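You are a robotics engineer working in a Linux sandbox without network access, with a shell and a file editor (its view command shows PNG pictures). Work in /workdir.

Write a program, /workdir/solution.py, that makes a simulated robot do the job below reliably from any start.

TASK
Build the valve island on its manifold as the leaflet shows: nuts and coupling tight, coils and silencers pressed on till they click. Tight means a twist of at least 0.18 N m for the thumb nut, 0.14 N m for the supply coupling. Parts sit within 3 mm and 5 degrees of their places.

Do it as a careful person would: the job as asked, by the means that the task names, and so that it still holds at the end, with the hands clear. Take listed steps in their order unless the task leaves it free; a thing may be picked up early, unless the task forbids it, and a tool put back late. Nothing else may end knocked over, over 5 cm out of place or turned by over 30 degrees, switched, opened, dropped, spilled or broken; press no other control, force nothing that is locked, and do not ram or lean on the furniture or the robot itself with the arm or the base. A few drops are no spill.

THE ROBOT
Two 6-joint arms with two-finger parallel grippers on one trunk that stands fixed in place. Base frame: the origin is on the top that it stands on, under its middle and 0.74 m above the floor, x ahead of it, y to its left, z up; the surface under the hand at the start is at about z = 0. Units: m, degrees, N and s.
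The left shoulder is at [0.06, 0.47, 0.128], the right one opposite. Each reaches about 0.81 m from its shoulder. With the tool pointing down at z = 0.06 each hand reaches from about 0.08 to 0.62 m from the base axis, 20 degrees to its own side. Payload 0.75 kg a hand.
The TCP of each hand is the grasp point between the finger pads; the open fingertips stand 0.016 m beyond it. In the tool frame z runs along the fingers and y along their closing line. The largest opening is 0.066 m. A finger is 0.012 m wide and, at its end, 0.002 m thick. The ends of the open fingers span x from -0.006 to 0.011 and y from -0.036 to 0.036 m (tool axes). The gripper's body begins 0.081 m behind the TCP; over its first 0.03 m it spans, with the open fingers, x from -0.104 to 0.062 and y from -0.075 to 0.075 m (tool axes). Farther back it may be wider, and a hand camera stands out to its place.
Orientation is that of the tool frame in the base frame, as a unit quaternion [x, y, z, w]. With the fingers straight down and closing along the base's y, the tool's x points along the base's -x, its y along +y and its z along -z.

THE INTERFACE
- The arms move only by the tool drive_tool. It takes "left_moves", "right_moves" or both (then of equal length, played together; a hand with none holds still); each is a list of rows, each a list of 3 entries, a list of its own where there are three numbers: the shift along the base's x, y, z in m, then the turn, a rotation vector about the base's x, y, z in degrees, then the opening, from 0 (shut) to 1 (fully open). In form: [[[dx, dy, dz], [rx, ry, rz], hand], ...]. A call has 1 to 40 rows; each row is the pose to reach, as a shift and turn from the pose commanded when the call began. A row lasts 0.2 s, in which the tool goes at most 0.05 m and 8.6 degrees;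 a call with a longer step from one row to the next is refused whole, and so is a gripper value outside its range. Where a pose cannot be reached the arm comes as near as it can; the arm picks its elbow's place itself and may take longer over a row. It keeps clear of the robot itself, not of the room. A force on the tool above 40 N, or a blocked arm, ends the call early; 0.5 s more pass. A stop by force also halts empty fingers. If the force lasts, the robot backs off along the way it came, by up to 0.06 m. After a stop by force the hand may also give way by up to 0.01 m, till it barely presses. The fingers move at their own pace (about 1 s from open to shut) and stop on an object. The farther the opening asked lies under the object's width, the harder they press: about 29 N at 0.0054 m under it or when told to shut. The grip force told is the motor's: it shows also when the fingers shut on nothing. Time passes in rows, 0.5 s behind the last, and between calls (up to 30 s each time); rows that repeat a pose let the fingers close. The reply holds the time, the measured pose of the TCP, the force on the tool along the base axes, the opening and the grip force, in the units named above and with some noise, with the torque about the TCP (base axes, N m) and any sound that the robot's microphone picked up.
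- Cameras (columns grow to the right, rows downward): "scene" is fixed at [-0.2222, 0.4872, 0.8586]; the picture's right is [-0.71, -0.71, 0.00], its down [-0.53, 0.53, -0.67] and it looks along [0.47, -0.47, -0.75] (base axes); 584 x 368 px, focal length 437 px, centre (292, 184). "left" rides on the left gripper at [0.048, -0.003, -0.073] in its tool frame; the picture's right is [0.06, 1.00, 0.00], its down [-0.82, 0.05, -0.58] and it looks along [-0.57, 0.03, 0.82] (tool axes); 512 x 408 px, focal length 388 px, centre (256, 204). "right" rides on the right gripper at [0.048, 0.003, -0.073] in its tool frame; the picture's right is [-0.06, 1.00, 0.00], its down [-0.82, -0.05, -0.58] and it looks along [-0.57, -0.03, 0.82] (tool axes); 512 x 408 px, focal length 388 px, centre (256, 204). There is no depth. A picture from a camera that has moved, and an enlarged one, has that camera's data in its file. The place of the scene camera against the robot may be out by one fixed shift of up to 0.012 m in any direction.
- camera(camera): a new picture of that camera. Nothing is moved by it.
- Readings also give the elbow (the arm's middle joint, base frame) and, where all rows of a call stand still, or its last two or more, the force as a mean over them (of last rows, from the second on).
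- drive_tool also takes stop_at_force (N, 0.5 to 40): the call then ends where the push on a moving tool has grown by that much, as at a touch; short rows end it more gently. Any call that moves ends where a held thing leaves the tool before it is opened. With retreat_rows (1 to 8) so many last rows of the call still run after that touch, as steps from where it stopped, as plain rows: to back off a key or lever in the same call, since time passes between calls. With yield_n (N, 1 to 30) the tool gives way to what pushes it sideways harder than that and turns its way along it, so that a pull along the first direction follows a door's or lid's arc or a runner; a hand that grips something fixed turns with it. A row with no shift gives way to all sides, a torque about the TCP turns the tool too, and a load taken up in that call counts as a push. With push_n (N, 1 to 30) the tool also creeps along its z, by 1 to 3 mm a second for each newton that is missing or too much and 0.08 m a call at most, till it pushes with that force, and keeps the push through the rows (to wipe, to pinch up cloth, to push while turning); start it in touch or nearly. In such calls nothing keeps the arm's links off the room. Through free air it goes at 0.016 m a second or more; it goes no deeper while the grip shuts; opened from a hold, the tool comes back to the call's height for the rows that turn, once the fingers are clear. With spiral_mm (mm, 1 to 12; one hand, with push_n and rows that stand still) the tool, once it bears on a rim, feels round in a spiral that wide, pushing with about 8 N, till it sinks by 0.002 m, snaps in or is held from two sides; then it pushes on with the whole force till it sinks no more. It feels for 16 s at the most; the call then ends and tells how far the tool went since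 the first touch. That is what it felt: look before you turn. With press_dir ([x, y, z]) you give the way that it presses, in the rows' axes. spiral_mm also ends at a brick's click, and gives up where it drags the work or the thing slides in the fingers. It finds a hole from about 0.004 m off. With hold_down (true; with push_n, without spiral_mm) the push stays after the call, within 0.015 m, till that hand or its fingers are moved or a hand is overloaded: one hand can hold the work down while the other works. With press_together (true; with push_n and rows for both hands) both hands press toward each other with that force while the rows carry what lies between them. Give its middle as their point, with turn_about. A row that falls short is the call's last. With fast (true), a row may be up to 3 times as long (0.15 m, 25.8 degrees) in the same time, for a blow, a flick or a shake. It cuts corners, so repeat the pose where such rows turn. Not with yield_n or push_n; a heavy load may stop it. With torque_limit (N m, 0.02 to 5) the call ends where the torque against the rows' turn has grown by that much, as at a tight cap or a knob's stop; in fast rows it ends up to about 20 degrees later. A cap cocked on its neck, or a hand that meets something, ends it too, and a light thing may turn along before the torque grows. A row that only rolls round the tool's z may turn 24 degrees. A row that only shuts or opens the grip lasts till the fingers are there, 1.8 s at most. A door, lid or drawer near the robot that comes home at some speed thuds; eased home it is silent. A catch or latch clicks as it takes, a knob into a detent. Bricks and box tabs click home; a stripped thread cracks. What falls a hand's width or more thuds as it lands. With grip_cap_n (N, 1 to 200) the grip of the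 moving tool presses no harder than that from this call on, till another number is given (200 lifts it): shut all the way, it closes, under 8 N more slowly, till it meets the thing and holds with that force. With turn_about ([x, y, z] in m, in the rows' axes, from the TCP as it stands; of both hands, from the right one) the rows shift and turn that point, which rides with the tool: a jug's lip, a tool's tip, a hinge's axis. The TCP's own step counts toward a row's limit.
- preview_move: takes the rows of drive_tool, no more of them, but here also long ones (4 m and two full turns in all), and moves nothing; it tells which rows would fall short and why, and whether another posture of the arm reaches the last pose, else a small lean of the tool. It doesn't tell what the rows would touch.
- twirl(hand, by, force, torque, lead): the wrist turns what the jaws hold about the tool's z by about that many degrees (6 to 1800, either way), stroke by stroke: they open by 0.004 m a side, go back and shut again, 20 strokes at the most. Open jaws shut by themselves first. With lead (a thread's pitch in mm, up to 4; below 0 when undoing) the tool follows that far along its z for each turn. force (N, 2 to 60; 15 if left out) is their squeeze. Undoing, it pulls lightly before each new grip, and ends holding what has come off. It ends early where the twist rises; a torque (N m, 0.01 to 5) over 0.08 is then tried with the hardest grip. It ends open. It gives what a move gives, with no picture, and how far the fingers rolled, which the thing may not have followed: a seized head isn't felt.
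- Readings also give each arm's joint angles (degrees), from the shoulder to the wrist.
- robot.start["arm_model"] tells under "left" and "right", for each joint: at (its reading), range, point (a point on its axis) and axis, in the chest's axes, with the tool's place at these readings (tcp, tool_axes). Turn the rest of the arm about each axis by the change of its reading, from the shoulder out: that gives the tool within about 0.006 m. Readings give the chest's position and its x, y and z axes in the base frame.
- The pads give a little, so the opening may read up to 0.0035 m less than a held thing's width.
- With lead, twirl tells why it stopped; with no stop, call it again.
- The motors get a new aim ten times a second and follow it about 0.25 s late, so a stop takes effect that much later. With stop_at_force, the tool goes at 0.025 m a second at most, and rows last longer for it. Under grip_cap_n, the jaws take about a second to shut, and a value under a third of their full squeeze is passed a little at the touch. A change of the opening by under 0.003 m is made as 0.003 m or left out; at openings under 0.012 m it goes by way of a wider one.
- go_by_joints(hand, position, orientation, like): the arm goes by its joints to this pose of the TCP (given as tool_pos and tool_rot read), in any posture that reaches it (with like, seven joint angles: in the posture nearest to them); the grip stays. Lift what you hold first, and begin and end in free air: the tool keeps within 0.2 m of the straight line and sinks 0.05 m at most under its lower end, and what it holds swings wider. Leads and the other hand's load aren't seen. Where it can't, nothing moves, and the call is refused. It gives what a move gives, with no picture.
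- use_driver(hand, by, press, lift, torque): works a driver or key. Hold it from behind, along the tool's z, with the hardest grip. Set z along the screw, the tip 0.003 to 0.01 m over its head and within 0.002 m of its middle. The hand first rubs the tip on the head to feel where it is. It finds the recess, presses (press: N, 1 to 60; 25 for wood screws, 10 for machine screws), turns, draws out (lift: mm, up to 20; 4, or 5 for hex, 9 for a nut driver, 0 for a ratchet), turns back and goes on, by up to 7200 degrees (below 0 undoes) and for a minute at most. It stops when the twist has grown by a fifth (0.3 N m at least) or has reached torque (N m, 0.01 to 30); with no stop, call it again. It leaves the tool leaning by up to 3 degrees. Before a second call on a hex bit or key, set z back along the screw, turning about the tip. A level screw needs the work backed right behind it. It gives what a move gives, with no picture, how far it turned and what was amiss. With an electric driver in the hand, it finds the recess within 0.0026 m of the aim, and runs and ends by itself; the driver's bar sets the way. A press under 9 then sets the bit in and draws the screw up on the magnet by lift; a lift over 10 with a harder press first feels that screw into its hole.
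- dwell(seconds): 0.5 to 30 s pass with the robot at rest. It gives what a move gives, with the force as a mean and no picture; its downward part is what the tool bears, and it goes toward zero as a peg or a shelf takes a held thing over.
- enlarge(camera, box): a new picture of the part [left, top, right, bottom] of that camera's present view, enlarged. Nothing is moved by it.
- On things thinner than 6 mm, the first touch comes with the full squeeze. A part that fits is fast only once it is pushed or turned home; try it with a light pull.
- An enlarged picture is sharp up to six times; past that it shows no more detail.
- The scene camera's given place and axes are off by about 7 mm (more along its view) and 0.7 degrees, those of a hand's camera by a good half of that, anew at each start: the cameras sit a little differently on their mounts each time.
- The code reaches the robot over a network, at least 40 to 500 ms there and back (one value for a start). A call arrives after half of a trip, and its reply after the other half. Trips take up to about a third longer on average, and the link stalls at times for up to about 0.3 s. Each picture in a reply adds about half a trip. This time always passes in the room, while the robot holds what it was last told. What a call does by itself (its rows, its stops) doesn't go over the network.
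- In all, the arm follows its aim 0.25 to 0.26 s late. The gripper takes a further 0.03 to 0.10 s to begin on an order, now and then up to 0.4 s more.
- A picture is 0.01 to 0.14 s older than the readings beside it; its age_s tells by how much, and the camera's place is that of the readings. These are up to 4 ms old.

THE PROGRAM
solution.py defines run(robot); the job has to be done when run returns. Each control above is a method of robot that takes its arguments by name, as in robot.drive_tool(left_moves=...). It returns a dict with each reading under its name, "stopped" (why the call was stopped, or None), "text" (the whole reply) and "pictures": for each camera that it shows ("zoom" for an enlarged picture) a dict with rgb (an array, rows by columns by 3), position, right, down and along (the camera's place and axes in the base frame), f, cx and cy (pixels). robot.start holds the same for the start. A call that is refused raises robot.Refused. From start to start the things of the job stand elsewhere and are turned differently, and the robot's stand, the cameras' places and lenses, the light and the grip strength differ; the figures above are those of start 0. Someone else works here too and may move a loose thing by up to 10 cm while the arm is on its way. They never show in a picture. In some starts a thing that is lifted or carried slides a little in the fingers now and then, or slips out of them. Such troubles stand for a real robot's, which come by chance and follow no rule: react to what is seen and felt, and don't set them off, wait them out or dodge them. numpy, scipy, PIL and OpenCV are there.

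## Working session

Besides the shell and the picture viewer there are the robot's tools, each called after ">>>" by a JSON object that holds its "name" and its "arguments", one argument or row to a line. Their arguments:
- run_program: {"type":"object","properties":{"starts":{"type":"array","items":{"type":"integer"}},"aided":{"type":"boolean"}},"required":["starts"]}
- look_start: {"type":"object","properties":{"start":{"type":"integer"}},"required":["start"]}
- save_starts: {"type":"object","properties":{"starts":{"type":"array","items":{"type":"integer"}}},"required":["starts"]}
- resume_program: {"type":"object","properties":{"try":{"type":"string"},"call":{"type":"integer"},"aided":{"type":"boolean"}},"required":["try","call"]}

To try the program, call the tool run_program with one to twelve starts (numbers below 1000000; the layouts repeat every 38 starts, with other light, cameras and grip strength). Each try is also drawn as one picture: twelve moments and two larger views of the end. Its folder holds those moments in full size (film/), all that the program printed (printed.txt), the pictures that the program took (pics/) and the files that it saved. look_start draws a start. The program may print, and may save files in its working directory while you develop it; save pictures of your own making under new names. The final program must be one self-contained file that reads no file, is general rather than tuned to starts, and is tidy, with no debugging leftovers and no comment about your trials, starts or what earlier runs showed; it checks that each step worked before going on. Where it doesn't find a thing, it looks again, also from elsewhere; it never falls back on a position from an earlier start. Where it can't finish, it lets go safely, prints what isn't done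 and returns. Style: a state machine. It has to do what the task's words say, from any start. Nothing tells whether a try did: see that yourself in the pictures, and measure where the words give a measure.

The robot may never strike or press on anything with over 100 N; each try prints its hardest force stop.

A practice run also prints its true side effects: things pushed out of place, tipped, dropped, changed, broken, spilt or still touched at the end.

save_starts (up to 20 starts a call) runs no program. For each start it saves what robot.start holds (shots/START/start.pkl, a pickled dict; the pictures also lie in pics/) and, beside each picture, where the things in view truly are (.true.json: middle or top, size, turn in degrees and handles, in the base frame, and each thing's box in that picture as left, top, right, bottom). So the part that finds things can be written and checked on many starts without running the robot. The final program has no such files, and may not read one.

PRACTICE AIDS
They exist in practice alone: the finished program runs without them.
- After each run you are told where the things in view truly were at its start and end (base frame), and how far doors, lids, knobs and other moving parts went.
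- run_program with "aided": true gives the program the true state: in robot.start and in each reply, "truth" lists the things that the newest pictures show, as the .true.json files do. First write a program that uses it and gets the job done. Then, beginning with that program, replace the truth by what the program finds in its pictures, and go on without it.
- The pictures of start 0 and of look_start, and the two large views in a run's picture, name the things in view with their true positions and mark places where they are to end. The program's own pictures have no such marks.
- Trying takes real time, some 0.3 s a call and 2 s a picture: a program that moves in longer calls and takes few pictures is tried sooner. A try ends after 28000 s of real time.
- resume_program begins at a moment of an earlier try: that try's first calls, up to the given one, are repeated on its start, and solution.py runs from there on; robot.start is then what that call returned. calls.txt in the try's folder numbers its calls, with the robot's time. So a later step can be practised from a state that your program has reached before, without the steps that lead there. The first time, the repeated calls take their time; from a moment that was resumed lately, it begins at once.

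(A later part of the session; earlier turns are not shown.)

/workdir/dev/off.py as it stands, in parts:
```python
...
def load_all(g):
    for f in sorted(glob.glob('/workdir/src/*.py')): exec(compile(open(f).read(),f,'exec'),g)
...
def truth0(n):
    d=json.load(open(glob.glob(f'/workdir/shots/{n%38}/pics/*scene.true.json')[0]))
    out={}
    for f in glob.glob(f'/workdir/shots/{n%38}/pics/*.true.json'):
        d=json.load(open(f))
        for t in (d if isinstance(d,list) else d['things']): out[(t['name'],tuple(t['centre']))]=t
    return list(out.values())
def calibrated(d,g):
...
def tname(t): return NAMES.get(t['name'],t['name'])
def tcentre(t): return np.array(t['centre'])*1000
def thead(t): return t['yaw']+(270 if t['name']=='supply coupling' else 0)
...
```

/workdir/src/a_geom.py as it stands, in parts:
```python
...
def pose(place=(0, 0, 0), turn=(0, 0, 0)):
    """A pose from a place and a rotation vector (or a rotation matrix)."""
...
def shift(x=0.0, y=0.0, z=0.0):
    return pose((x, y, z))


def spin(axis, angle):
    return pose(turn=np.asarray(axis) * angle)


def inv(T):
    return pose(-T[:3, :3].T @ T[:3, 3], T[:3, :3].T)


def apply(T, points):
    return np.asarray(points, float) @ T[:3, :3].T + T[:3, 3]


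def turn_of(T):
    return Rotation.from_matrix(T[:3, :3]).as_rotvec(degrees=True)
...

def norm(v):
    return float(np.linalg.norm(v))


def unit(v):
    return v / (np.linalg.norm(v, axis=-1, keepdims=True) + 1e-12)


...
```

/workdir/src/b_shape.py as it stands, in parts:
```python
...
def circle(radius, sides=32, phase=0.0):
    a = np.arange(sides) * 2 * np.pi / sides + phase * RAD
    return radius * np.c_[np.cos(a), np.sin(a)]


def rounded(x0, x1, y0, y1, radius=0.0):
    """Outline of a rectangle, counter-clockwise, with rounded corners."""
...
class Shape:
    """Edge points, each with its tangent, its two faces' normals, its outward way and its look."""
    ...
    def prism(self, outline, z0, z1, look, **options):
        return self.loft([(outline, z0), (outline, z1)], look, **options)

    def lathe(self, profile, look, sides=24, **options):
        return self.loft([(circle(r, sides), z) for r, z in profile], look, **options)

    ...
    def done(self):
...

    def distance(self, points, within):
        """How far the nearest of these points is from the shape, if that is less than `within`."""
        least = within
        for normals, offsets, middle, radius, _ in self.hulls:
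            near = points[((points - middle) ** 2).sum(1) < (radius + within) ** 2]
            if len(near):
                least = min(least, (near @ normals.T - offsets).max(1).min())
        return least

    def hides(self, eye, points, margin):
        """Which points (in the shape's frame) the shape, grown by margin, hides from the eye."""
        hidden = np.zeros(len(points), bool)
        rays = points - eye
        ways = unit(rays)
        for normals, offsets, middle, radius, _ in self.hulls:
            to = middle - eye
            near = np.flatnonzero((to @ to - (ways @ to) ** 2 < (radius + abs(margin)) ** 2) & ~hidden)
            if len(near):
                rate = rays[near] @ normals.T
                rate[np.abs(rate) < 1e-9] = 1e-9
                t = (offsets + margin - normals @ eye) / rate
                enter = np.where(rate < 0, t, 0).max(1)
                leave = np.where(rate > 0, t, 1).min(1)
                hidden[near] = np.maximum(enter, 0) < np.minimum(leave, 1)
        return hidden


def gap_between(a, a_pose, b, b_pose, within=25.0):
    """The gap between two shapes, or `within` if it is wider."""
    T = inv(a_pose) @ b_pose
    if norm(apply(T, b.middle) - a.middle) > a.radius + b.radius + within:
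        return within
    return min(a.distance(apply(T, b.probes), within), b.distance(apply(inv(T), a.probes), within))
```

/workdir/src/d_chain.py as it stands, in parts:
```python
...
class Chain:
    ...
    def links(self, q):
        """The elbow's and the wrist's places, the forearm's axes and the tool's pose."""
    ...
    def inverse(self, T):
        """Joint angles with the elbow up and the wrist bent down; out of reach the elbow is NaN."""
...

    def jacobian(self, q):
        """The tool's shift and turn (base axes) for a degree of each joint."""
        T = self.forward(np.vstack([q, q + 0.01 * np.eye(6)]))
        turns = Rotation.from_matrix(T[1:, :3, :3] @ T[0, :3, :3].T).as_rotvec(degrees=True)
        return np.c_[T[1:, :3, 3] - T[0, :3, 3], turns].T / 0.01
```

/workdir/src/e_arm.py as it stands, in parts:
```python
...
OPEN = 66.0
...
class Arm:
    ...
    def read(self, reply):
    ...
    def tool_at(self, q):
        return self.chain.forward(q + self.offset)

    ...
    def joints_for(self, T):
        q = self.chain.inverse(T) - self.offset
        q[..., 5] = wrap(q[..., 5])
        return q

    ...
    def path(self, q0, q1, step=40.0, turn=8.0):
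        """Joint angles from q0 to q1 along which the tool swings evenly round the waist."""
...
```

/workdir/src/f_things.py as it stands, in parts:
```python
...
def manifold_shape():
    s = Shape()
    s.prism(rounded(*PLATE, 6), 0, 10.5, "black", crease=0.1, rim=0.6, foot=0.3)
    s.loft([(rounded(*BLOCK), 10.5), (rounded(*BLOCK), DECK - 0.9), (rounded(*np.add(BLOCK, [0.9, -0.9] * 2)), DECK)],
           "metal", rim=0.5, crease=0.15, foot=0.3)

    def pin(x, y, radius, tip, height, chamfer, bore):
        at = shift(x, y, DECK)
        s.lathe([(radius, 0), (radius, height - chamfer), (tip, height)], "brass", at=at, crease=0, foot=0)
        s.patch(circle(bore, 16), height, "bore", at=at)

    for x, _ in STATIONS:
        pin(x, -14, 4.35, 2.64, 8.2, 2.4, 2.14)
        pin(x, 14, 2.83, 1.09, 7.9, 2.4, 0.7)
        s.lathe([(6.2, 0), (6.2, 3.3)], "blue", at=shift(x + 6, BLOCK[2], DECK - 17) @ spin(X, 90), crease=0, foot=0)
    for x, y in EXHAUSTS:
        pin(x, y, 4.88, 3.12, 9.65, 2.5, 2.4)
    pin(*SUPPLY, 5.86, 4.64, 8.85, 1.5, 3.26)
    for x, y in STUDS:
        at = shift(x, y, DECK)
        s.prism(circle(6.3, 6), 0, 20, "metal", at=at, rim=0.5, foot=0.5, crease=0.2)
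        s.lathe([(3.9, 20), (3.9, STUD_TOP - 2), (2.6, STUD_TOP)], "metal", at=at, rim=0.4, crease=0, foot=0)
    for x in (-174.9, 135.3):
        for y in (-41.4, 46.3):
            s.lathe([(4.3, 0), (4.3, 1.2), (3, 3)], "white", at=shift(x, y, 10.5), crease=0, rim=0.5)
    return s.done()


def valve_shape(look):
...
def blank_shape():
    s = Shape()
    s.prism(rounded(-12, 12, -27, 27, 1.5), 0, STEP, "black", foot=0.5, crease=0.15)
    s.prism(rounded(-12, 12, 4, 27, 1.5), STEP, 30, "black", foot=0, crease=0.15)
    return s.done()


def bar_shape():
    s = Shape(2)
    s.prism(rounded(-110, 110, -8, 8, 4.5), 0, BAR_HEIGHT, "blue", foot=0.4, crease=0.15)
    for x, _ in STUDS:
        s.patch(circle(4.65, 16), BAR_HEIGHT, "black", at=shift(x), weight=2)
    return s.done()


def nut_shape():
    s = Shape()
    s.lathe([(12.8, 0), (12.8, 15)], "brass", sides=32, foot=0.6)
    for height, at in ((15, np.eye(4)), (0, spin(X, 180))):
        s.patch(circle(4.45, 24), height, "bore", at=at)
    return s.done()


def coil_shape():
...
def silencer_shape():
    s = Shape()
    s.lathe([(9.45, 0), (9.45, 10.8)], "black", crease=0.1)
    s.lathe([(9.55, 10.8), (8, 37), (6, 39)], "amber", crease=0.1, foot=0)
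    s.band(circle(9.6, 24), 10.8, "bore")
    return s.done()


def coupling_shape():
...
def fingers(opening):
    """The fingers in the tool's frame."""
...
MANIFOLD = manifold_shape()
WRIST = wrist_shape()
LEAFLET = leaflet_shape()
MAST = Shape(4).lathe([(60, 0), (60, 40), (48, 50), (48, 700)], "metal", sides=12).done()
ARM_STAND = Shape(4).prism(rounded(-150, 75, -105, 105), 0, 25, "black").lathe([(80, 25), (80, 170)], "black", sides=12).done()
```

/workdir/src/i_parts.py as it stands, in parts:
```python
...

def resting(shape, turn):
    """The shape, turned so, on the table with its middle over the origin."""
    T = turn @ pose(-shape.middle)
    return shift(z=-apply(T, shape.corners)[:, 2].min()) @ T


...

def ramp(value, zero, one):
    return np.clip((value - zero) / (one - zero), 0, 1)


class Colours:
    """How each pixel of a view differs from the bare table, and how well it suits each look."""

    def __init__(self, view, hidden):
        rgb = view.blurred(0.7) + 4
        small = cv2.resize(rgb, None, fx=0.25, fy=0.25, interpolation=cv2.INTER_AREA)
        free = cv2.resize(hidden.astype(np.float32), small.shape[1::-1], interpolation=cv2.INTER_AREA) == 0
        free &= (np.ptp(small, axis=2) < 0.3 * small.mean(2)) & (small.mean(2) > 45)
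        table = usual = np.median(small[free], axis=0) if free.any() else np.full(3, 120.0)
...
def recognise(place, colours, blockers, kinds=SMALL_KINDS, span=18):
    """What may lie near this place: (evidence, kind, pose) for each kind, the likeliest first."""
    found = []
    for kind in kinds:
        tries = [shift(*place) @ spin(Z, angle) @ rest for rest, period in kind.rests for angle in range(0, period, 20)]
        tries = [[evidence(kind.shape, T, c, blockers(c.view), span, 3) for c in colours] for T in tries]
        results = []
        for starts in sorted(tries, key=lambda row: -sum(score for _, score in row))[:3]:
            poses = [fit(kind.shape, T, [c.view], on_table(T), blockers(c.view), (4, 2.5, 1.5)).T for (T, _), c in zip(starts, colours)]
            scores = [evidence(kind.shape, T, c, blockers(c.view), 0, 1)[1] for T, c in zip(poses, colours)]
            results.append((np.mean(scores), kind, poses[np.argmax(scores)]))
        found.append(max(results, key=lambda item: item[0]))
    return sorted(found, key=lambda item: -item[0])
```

View /workdir/dev/a.png

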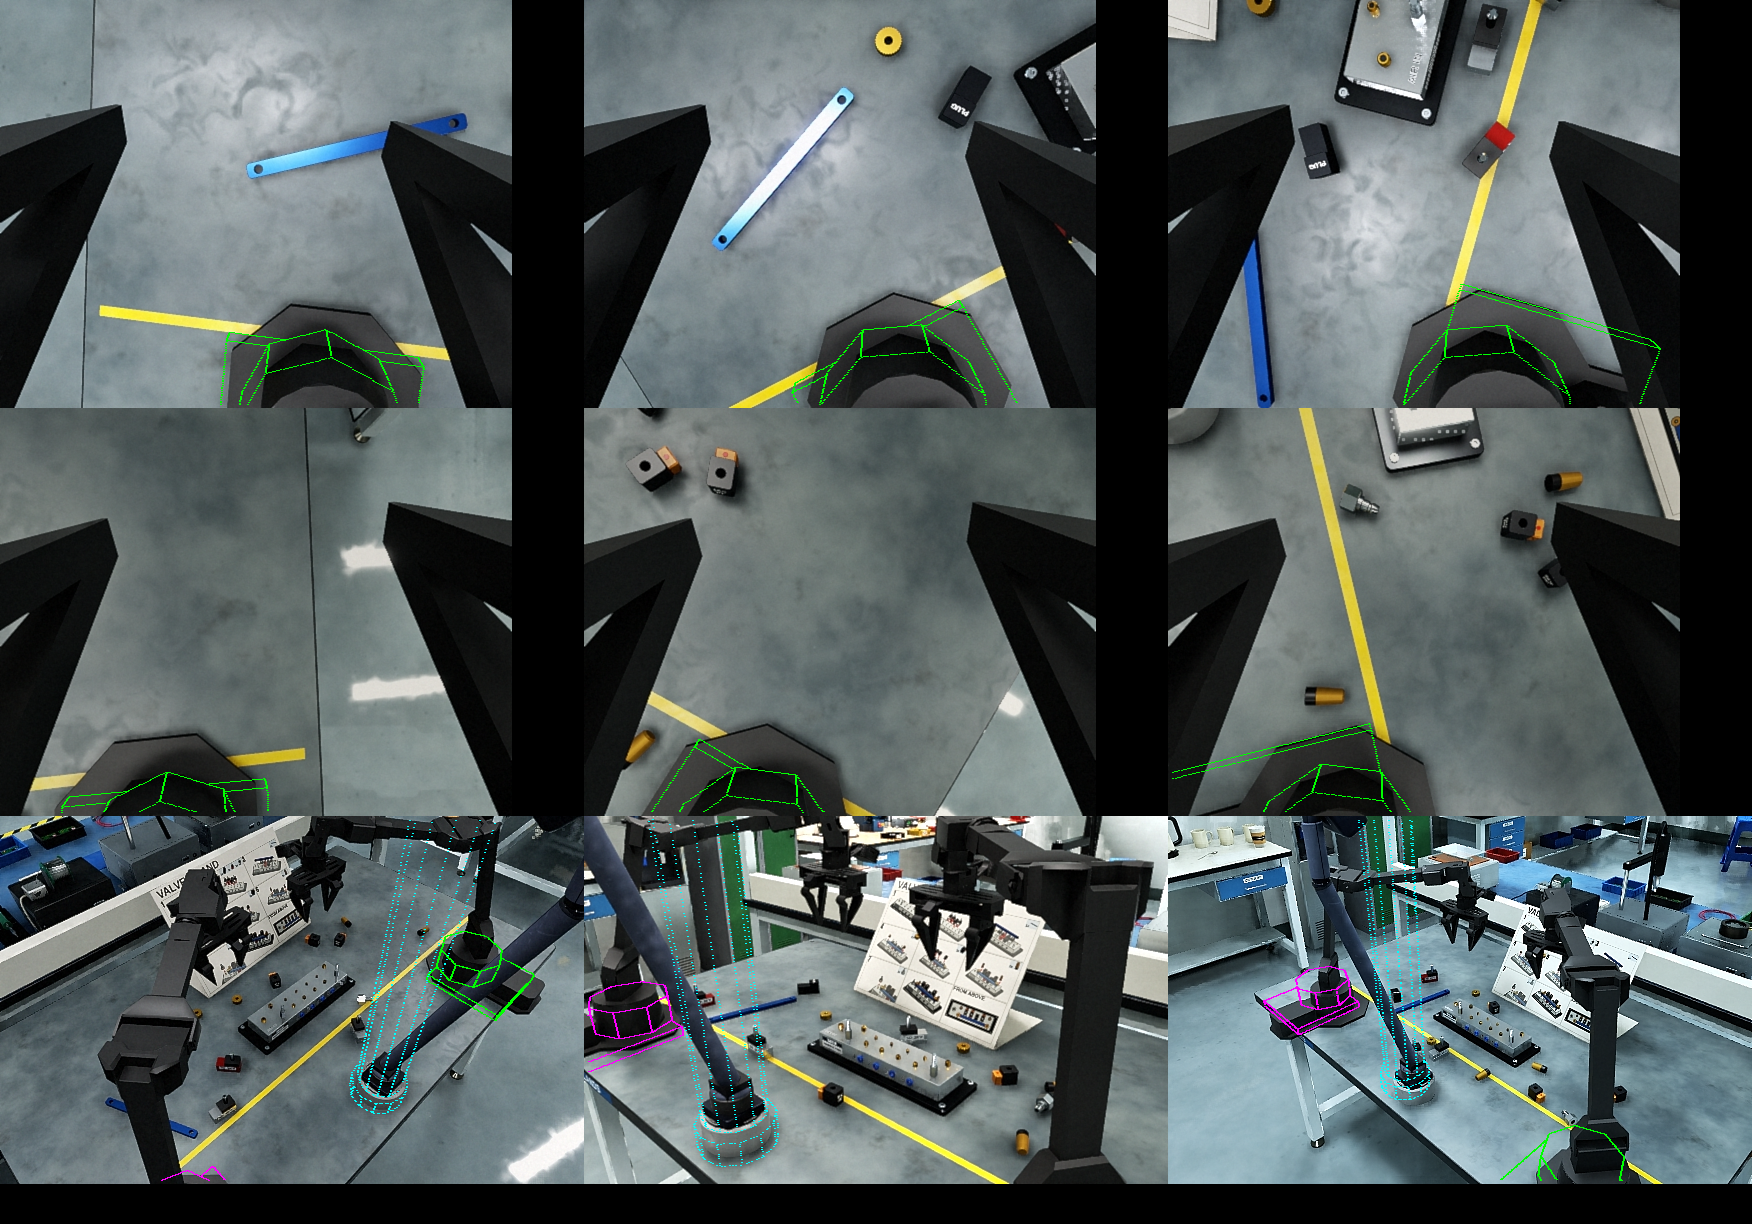

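```bash
cd /workdir && python3 - <<'EOF'
import re
s=open('/workdir/src/f_things.py').read()
s=re.sub(r'ARM_STAND = .*\n','''ARM_STAND = (Shape(4).prism(circle(112, 16), 0, 24, "black").prism(rounded(-230, 0, -45, 45), 0, 40, "black")
             .lathe([(70, 24), (70, 80), (52, 90), (52, 170)], "black", sides=12).done())\n''',s)
s=s.replace('[(60, 0), (60, 40), (48, 50), (48, 700)]','[(60, 0), (60, 42), (46, 44), (46, 95), (32, 110), (32, 700)]')
s=s.replace('''    s = Shape()
    for side in (1, -1):
        def ring''','''    s = Shape(1.5)
    for side in (1, -1):
        def ring''')
open('/workdir/src/f_things.py','w').write(s)
s=open('/workdir/src/b_shape.py').read()
i=s.index('    def distance(self'); j=s.index('    def hides(self')
s=s[:i]+s[j:]
s=s[:s.index('\n\ndef gap_between')]
open('/workdir/src/b_shape.py','w').write(s)

s=open('/workdir/src/i_parts.py').read()
i=s.index('def resting'); j=s.index('def ramp')
s=s[:i]+s[j:]
i=s.index('def ramp'); j=s.index('class Colours')
s=s[:i]+s[j:]
open('/workdir/src/i_parts.py','w').write(s)
s=open('/workdir/src/a_geom.py').read()
s=s.replace('''def norm(v):''','''def ramp(value, zero, one):
    return np.clip((value - zero) / (one - zero), 0, 1)


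def norm(v):''')
s=s.replace('''def apply(T, points):
    return np.asarray(points, float) @ T[:3, :3].T + T[:3, 3]
''','''def apply(T, points):
    """Points moved by a pose, or by each of an array of poses."""
    offset = T[:3, 3] if T.ndim == 2 else T[..., None, :3, 3]
    return np.asarray(points, float) @ np.swapaxes(T[..., :3, :3], -1, -2) + offset
''')
open('/workdir/src/a_geom.py','w').write(s)
EOF
cat > src/f_zkinds.py <<'EOF'


# ---------------------------------------------------------------------------------------------
# The kinds of parts: how each can lie and how it can be gripped.
# ---------------------------------------------------------------------------------------------

PAD_X = 3.2
TIP = 15.2
TILTS = [0, 180] + [side * tilt for tilt in (15, 30, 42, 48, 60, 75, 90, 105, 120, 132, 138, 150, 165) for side in (1, -1)]


def grips(centre, closing, width, depth, cost=0.0, tilts=TILTS):
    """Grips (tool's pose, width, cost) round a centre, with the fingertips `depth` beyond it."""
    down = -Z if abs(closing[2]) < 0.5 else Y
    return [(pose(centre, np.c_[np.cross(y, down), y, down]) @ spin(Y, tilt) @ shift(-PAD_X, 0, depth - TIP), width, cost)
            for y in (closing, -closing) for tilt in tilts]


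def round_grips(height, width, depth, step, first=0, cost=0.0):
    return [grip for angle in range(first, 180, step) for grip in grips((0, 0, height), spin(Z, angle)[:3, 0], width, depth, cost)]


def resting(shape, turn):
    """The shape, turned so, on the table with its middle over the origin."""
    T = turn @ pose(-shape.middle)
    return shift(z=-apply(T, shape.corners)[:, 2].min()) @ T


class Kind:
    """`rests` are the turns in which it can lie; it fits its place again after `period` degrees."""

    def __init__(self, name, shape, count, period, rests, ways_to_grip):
        self.name, self.shape, self.count, self.period = name, shape, count, period
        self.rests = [resting(shape, turn) for turn in rests]
        self.grips, self.widths, self.grip_costs = (np.array(column) for column in zip(*ways_to_grip))


UPRIGHT = np.eye(4)
VALVE_GRIPS = grips((0, 4, 25), X, 24, 7) + grips((0, 0, 13), Y, 54, 6, cost=0.3)
SILVER = Kind("silver valve", valve_shape("white"), 2, 360, [UPRIGHT], VALVE_GRIPS)
RED = Kind("red valve", valve_shape("red"), 1, 360, [UPRIGHT], VALVE_GRIPS)
BLANK = Kind("blanking block", blank_shape(), 1, 360, [UPRIGHT], grips((0, 2, 17), X, 24, 5) + grips((0, 0, 13), Y, 54, 6, cost=0.3))
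BAR = Kind("clamp bar", bar_shape(), 1, 180, [UPRIGHT], [grip for x in (-19, 19) for grip in grips((x, 0, 6), Y, 16, 3.5, tilts=TILTS[:6])])
NUT = Kind("thumb nut", nut_shape(), 2, 15, [UPRIGHT], round_grips(8, 25.6, 5, 15))
COIL = Kind("coil", coil_shape(), 3, 360, [UPRIGHT], grips((0, 0, 20), X, 24, 6))
SILENCER = Kind("silencer", silencer_shape(), 2, 15, [spin(Y, 93.4), UPRIGHT], round_grips(19, 18, 6, 15))
COUPLING = Kind("supply coupling", coupling_shape(), 1, 15, [spin(Y, 90) @ spin(Z, 30), spin(Y, 90), UPRIGHT],
                round_grips(9, 23.5, 5, 60, first=30) + round_grips(9, 27, 5, 60, cost=1.0))
SMALL_KINDS = [SILVER, RED, BLANK, NUT, COIL, SILENCER, COUPLING]
EOF
python3 - <<'EOF'
s=open('/workdir/src/i_parts.py').read()
s=s.replace("for rest, period in kind.rests for angle in range(0, period, 20)]","for rest in kind.rests\n                 for angle in range(0, kind.period if rest[2, 2] > 0.9 else 360, 20)]")
open('/workdir/src/i_parts.py','w').write(s)
EOF
cat > src/j_plan.py <<'EOF'


# ---------------------------------------------------------------------------------------------
# Planning: what an arm can reach without touching anything, and by which way.
# ---------------------------------------------------------------------------------------------

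TRAVEL_HEIGHT = 130.0
SPARE_REACH = 14.0


class Relief:
    """The height of whatever stands on each square millimetre of the table."""

    CORNER = np.array([-200, -800])

    def __init__(self, things):
        self.height = np.full((1100, 1600), -100, np.float32)
        self.grown = {}
        for shape, T, *_ in things:
            for normals, offsets, _, _, corners in shape.hulls:
                corners, n = apply(T, corners)[:, :2] - self.CORNER, normals @ T[:3, :3].T
                low, high = (np.clip(v, 0, self.height.shape).astype(int) for v in (corners.min(0), corners.max(0) + 2))
                x, y = (np.arange(a, b) + c for a, b, c in zip(low, high, self.CORNER))
                room = offsets + n @ T[:3, 3] - x[:, None, None] * n[:, 0] - y[:, None] * n[:, 1]
                level = room / np.where(np.abs(n[:, 2]) < 1e-6, 1e-6, n[:, 2])
                top, bottom = level[..., n[:, 2] > -1e-6].min(-1), level[..., n[:, 2] <= -1e-6].max(-1)
                patch = self.height[low[0]:high[0], low[1]:high[1]]
                np.maximum(patch, np.where(top >= bottom, top, -100), out=patch)

    def touches(self, points, margin):
        """For arrays of points (..., point, 3): whether any comes within the margin of a thing."""
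        if margin not in self.grown:
            form = cv2.MORPH_ELLIPSE if margin < 10 else cv2.MORPH_RECT
            self.grown[margin] = cv2.dilate(self.height, cv2.getStructuringElement(form, (2 * margin + 1,) * 2)) + margin
        cell = np.clip(np.round(points[..., :2] - self.CORNER), 0, np.subtract(self.height.shape, 1)).astype(int)
        return (points[..., 2] < self.grown[margin][cell[..., 0], cell[..., 1]]).any(-1)


def strain(arm, tools):
    """How hard these poses of the tool are on the arm: 0 if easy, infinite if out of its reach."""
    q = arm.joints_for(tools)
    limits = arm.chain.range.copy()
    limits[4, 0] = 10
    room = np.minimum(q - limits[:, 0], limits[:, 1] - q).min(-1)
    spare = arm.chain.spare_reach(tools)
    return np.where((room > 5) & (spare > SPARE_REACH), 2 * ramp(spare, 70, SPARE_REACH) ** 2 + ramp(room, 22, 5), np.inf)


def forearm_points(arm, tools):
    elbow, wrist = arm.chain.links(arm.chain.inverse(tools))[:2]
    return elbow[..., None, :] + (wrist - elbow)[..., None, :] * np.linspace(0, 1, 12)[:, None]


def crowding(arm, tools, opening, relief, margins=(1, 3, 5)):
    """How near the hand comes to things at these poses: 0 if clear, infinite if it touches."""
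    tips, wrist = apply(tools, fingers(round(opening)).probes), apply(tools, WRIST.probes)
    lowest = wrist[..., 2].min(-1)
    touches = (relief.touches(tips, margins[0]) | relief.touches(wrist, 7) | (tips[..., 2].min(-1) < 1) | (lowest < 9)
               | relief.touches(forearm_points(arm, tools), 45))
    tight = sum(0.7 * relief.touches(tips, margin) for margin in margins[1:]) + 1.0 * relief.touches(wrist, 16) + ramp(lowest, 20, 9)
    return np.where(touches, np.inf, tight)


def grip_costs(arm, kind, poses, relief, play):
    """For each pose of a part and each grip: the cost of being there, the fingers open by `play`."""
    tools = poses[:, None] @ kind.grips
    tilt = np.degrees(np.arccos(np.clip(-tools[..., 2, 2], -1, 1)))
    cost = np.where((tilt < 53) & (np.abs(tools[..., 2, 1]) < 0.3), tilt / 30 + 4 * np.abs(tools[..., 2, 1]) + kind.grip_costs, np.inf)
    open_ = np.isfinite(cost)
    cost[open_] += np.maximum(strain(arm, tools[open_]), strain(arm, shift(z=20) @ tools[open_]))
    for width in np.unique(kind.widths):
        open_ = np.argwhere(np.isfinite(cost) & (kind.widths == width))
        for first in range(0, len(open_), 500):
            some = tuple(open_[first:first + 500].T)
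            cost[some] += crowding(arm, tools[some], min(width + play, OPEN), relief)
    return cost


def vantages(arm, point, distance, relief, near, slants=(35, 22, 48), azimuths=range(0, 360, 15)):
    """Poses of the tool, the best first, from which its camera looks at a point; `near` is a
    posture to keep close to."""
    cameras = np.array([pose(point) @ spin(Z, azimuth) @ spin(X, 180 + slant) @ shift(z=-distance) @ spin(Z, roll)
                        for slant in slants for azimuth in azimuths for roll in (0, -30, 30, -60, 60)])
    tools = cameras @ inv(arm.mount)
    cost = strain(arm, tools) + np.abs(arm.joints_for(tools) - near) @ [1, 1, 1, 1, 1, 0.5] / 100
    cost += np.abs(np.degrees(np.arccos(-cameras[:, 2, 2])) - slants[0]) / 20
    open_ = np.isfinite(cost)
    cost[open_] += crowding(arm, tools[open_], OPEN, relief, (9, 16))
    ends = point + np.c_[circle(14, 6), np.zeros(6)]
    for end in ends:
        line = end + (cameras[:, None, :3, 3] - end) * np.linspace(0.15, 1, 50)[:, None]
        cost += 0.5 * relief.touches(line, 1)
    order = np.argsort(cost)
    return tools[order[np.isfinite(cost[order])]]


def drawn_in(arm, T, radius=np.inf):
    """The pose, moved level toward the shoulder till it is within easy reach and this radius."""
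    T = T.copy()
    for _ in range(40):
        out = (T[:3, 3] - arm.chain.tool * T[:3, 2] - arm.chain.shoulder) * [1, 1, 0]
        if arm.chain.spare_reach(T) > SPARE_REACH + 6 and norm(out) < radius:
            break
        T[:3, 3] -= 8 * unit(out)
    return T


def route(arm, goal, relief, load=np.zeros((0, 3))):
    """A path of joint angles to a pose that clears everything, or None. `load`: the points of what
    the hand holds, in the tool's frame."""
    points = np.vstack([fingers(round(max(arm.width, arm.opening))).probes, load])

    def raised(T, height, radius=np.inf):
        return drawn_in(arm, shift(z=max(0, height - apply(T, np.vstack([points, WRIST.probes]))[:, 2].min())) @ T, radius)

    def clear(q0, q1, margins):
        tools = arm.tool_at(arm.path(q0, q1, 8, 2))
        return not np.any(relief.touches(apply(tools, points), margins[0]) | relief.touches(apply(tools, WRIST.probes), margins[1])
                          | relief.touches(forearm_points(arm, tools), 45) | np.isinf(strain(arm, tools[3:-3])).any())

    start = arm.tool
    ways = [[start, start, goal, goal]] if norm(goal[:3, 3] - start[:3, 3]) < 120 else []
    for height, radius in ((TRAVEL_HEIGHT, np.inf), (TRAVEL_HEIGHT, 420), (TRAVEL_HEIGHT, 320), (300, 420)):
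        ways.append([start, raised(start, height), raised(start, height, radius), raised(goal, height, radius), raised(goal, height), goal])
    for margins in ((16, 16), (5, 7), (1, 3)):
        for way in ways:
            qs = arm.joints_for(np.array(way))
            legs = [(a, b, (1, 3) if k in (0, len(qs) - 2) else margins) for k, (a, b) in enumerate(zip(qs, qs[1:]))
                    if not np.abs(b - a).max() < 0.01]
            if not np.isnan(qs).any() and all(clear(*leg) for leg in legs):
                return np.vstack([arm.q] + [arm.path(a, b)[1:] for a, b, _ in legs] + [qs[-1]] * (not legs))
    return None
EOF
python3 - <<'EOF'
s=open('/workdir/src/d_chain.py').read()
s=s.replace('''    def jacobian(self, q):''','''    def spare_reach(self, T):
        return self.upper + self.fore - np.linalg.norm(T[..., :3, 3] - self.tool * T[..., :3, 2] - self.shoulder, axis=-1)

    def jacobian(self, q):''')
open('/workdir/src/d_chain.py','w').write(s)
EOF
cat > dev/t19.py <<'EOF'
from off import *
t=time.time(); load_all(globals()); print('load',time.time()-t,len(fingers(30).probes),len(WRIST.probes),[len(k.grips) for k in SMALL_KINDS])
KINDS={k.name:k for k in SMALL_KINDS+[BAR]}
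def true_pose(t):
    k=KINDS[tname(t)]; c=tcentre(t)
    rest=k.rests[0]
    if k is COUPLING and c[2]<12.5: rest=min(k.rests[:2],key=lambda r:r[2,3])
    return k,shift(c[0],c[1])@spin(Z,thead(t))@rest
for n in (6,12,14):
    L,A,V,cal,st=calibrated(f'runs/017_start{n}',globals())
    tr=truth0(n); lf=[t for t in tr if t['name']=='leaflet'][0]
    Tl=shift(*np.multiply(lf['centre'][:2],1000))@spin(Z,lf['yaw'])@shift(y=-96.5)
    P=[true_pose(t) for t in tr if t['name']!='leaflet']
    fixed=st+[(MANIFOLD,cal.manifold),(LEAFLET,Tl)]
    t=time.time()
    for k,T in P:
        R=Relief(fixed+[(k2.shape,T2) for k2,T2 in P if T2 is not T])
        print(k.name,T[:2,3],[(np.round(c.min(),1),np.isfinite(c).sum()) for c in (grip_costs(a,k,T[None],R,14) for a in A.values())],[len(vantages(a,T[:3,3]+[0,0,12],150,R,a.q)) for a in A.values()])
    print(time.time()-t)
EOF
python3 -W ignore dev/t19.py | sed 's/np.float64//g;s/np.int64//g'
```

```text
load 2.2078988552093506 684 564 [112, 112, 112, 672, 56, 672, 336]
silver valve [163. 124.] [((0.3), (14)), ((1.9), (4))] [58, 3]
red valve [134. 224.] [((0.0), (29)), ((inf), (0))] [81, 4]
silver valve [110.  47.] [((0.3), (11)), ((0.3), (9))] [17, 12]
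blanking block [303. 269.] [((0.0), (28)), ((inf), (0))] [107, 0]
clamp bar [335. 466.] [((0.0), (12)), ((inf), (0))] [146, 0]
thumb nut [389. 305.] [((0.0), (106)), ((inf), (0))] [112, 0]
thumb nut [398. 136.] [((0.0), (62)), ((inf), (0))] [30, 19]
coil [ 318.97 -197.57] [((inf), (0)), ((0.0), (15))] [12, 103]
coil [ 353.02 -257.54] [((inf), (0)), ((0.0), (12))] [2, 136]
coil [376.56 -16.49] [((0.5), (2)), ((0.5), (11))] [17, 33]
silencer [  59.29 -321.63] [((inf), (0)), ((1.3), (9))] [2, 156]
silencer [ 365.55 -159.32] [((inf), (0)), ((0.1), (11))] [20, 111]
supply coupling [ 143.85 -131.39] [((3.7), (2)), ((1.0), (11))] [7, 136]
3.167196035385132
silver valve [143. 175.] [((0.0), (29)), ((2.5), (3))] [116, 12]
red valve [244. 349.] [((0.0), (33)), ((inf), (0))] [128, 0]
silver valve [383. -63.] [((1.9), (2)), ((0.0), (14))] [14, 25]
blanking block [536. 237.] [((0.0), (19)), ((inf), (0))] [65, 0]
clamp bar [380. 270.] [((0.0), (12)), ((inf), (0))] [108, 0]
thumb nut [391. 443.] [((0.0), (108)), ((inf), (0))] [138, 0]
thumb nut [398.  21.] [((0.5), (38)), ((1.7), (13))] [17, 8]
coil [ 211.9  -497.56] [((inf), (0)), ((0.0), (16))] [0, 109]
coil [ 284.15 -277.69] [((inf), (0)), ((0.0), (13))] [0, 110]
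coil [ 180.38 -156.76] [((inf), (0)), ((0.0), (12))] [9, 89]
silencer [ 166.83 -240.95] [((inf), (0)), ((0.1), (5))] [18, 139]
silencer [ 252.92 -235.61] [((inf), (0)), ((inf), (0))] [11, 136]
supply coupling [  97.38 -297.53] [((inf), (0)), ((1.0), (9))] [8, 148]
2.8843584060668945
silver valve [412. 352.] [((0.0), (29)), ((inf), (0))] [115, 0]
red valve [282. 241.] [((0.0), (31)), ((inf), (0))] [117, 12]
silver valve [265. 357.] [((0.0), (23)), ((inf), (0))] [116, 0]
blanking block [432. 208.] [((0.0), (19)), ((inf), (0))] [65, 2]
clamp bar [340. 265.] [((0.0), (12)), ((inf), (0))] [103, 1]
thumb nut [132. -74.] [((0.3), (57)), ((0.0), (85))] [13, 45]
coil [ 126.85 -238.84] [((inf), (0)), ((0.0), (16))] [13, 108]
coil [ 420.99 -351.18] [((inf), (0)), ((0.0), (15))] [0, 118]
coil [ 425.35 -236.17] [((inf), (0)), ((0.0), (9))] [0, 69]
silencer [ 332.29 -218.11] [((inf), (0)), ((0.1), (11))] [6, 102]
silencer [ 326.37 -310.68] [((inf), (0)), ((0.1), (13))] [0, 155]
supply coupling [ 414.35 -111.51] [((4.3), (3)), ((1.0), (11))] [25, 46]
2.8181982040405273
```

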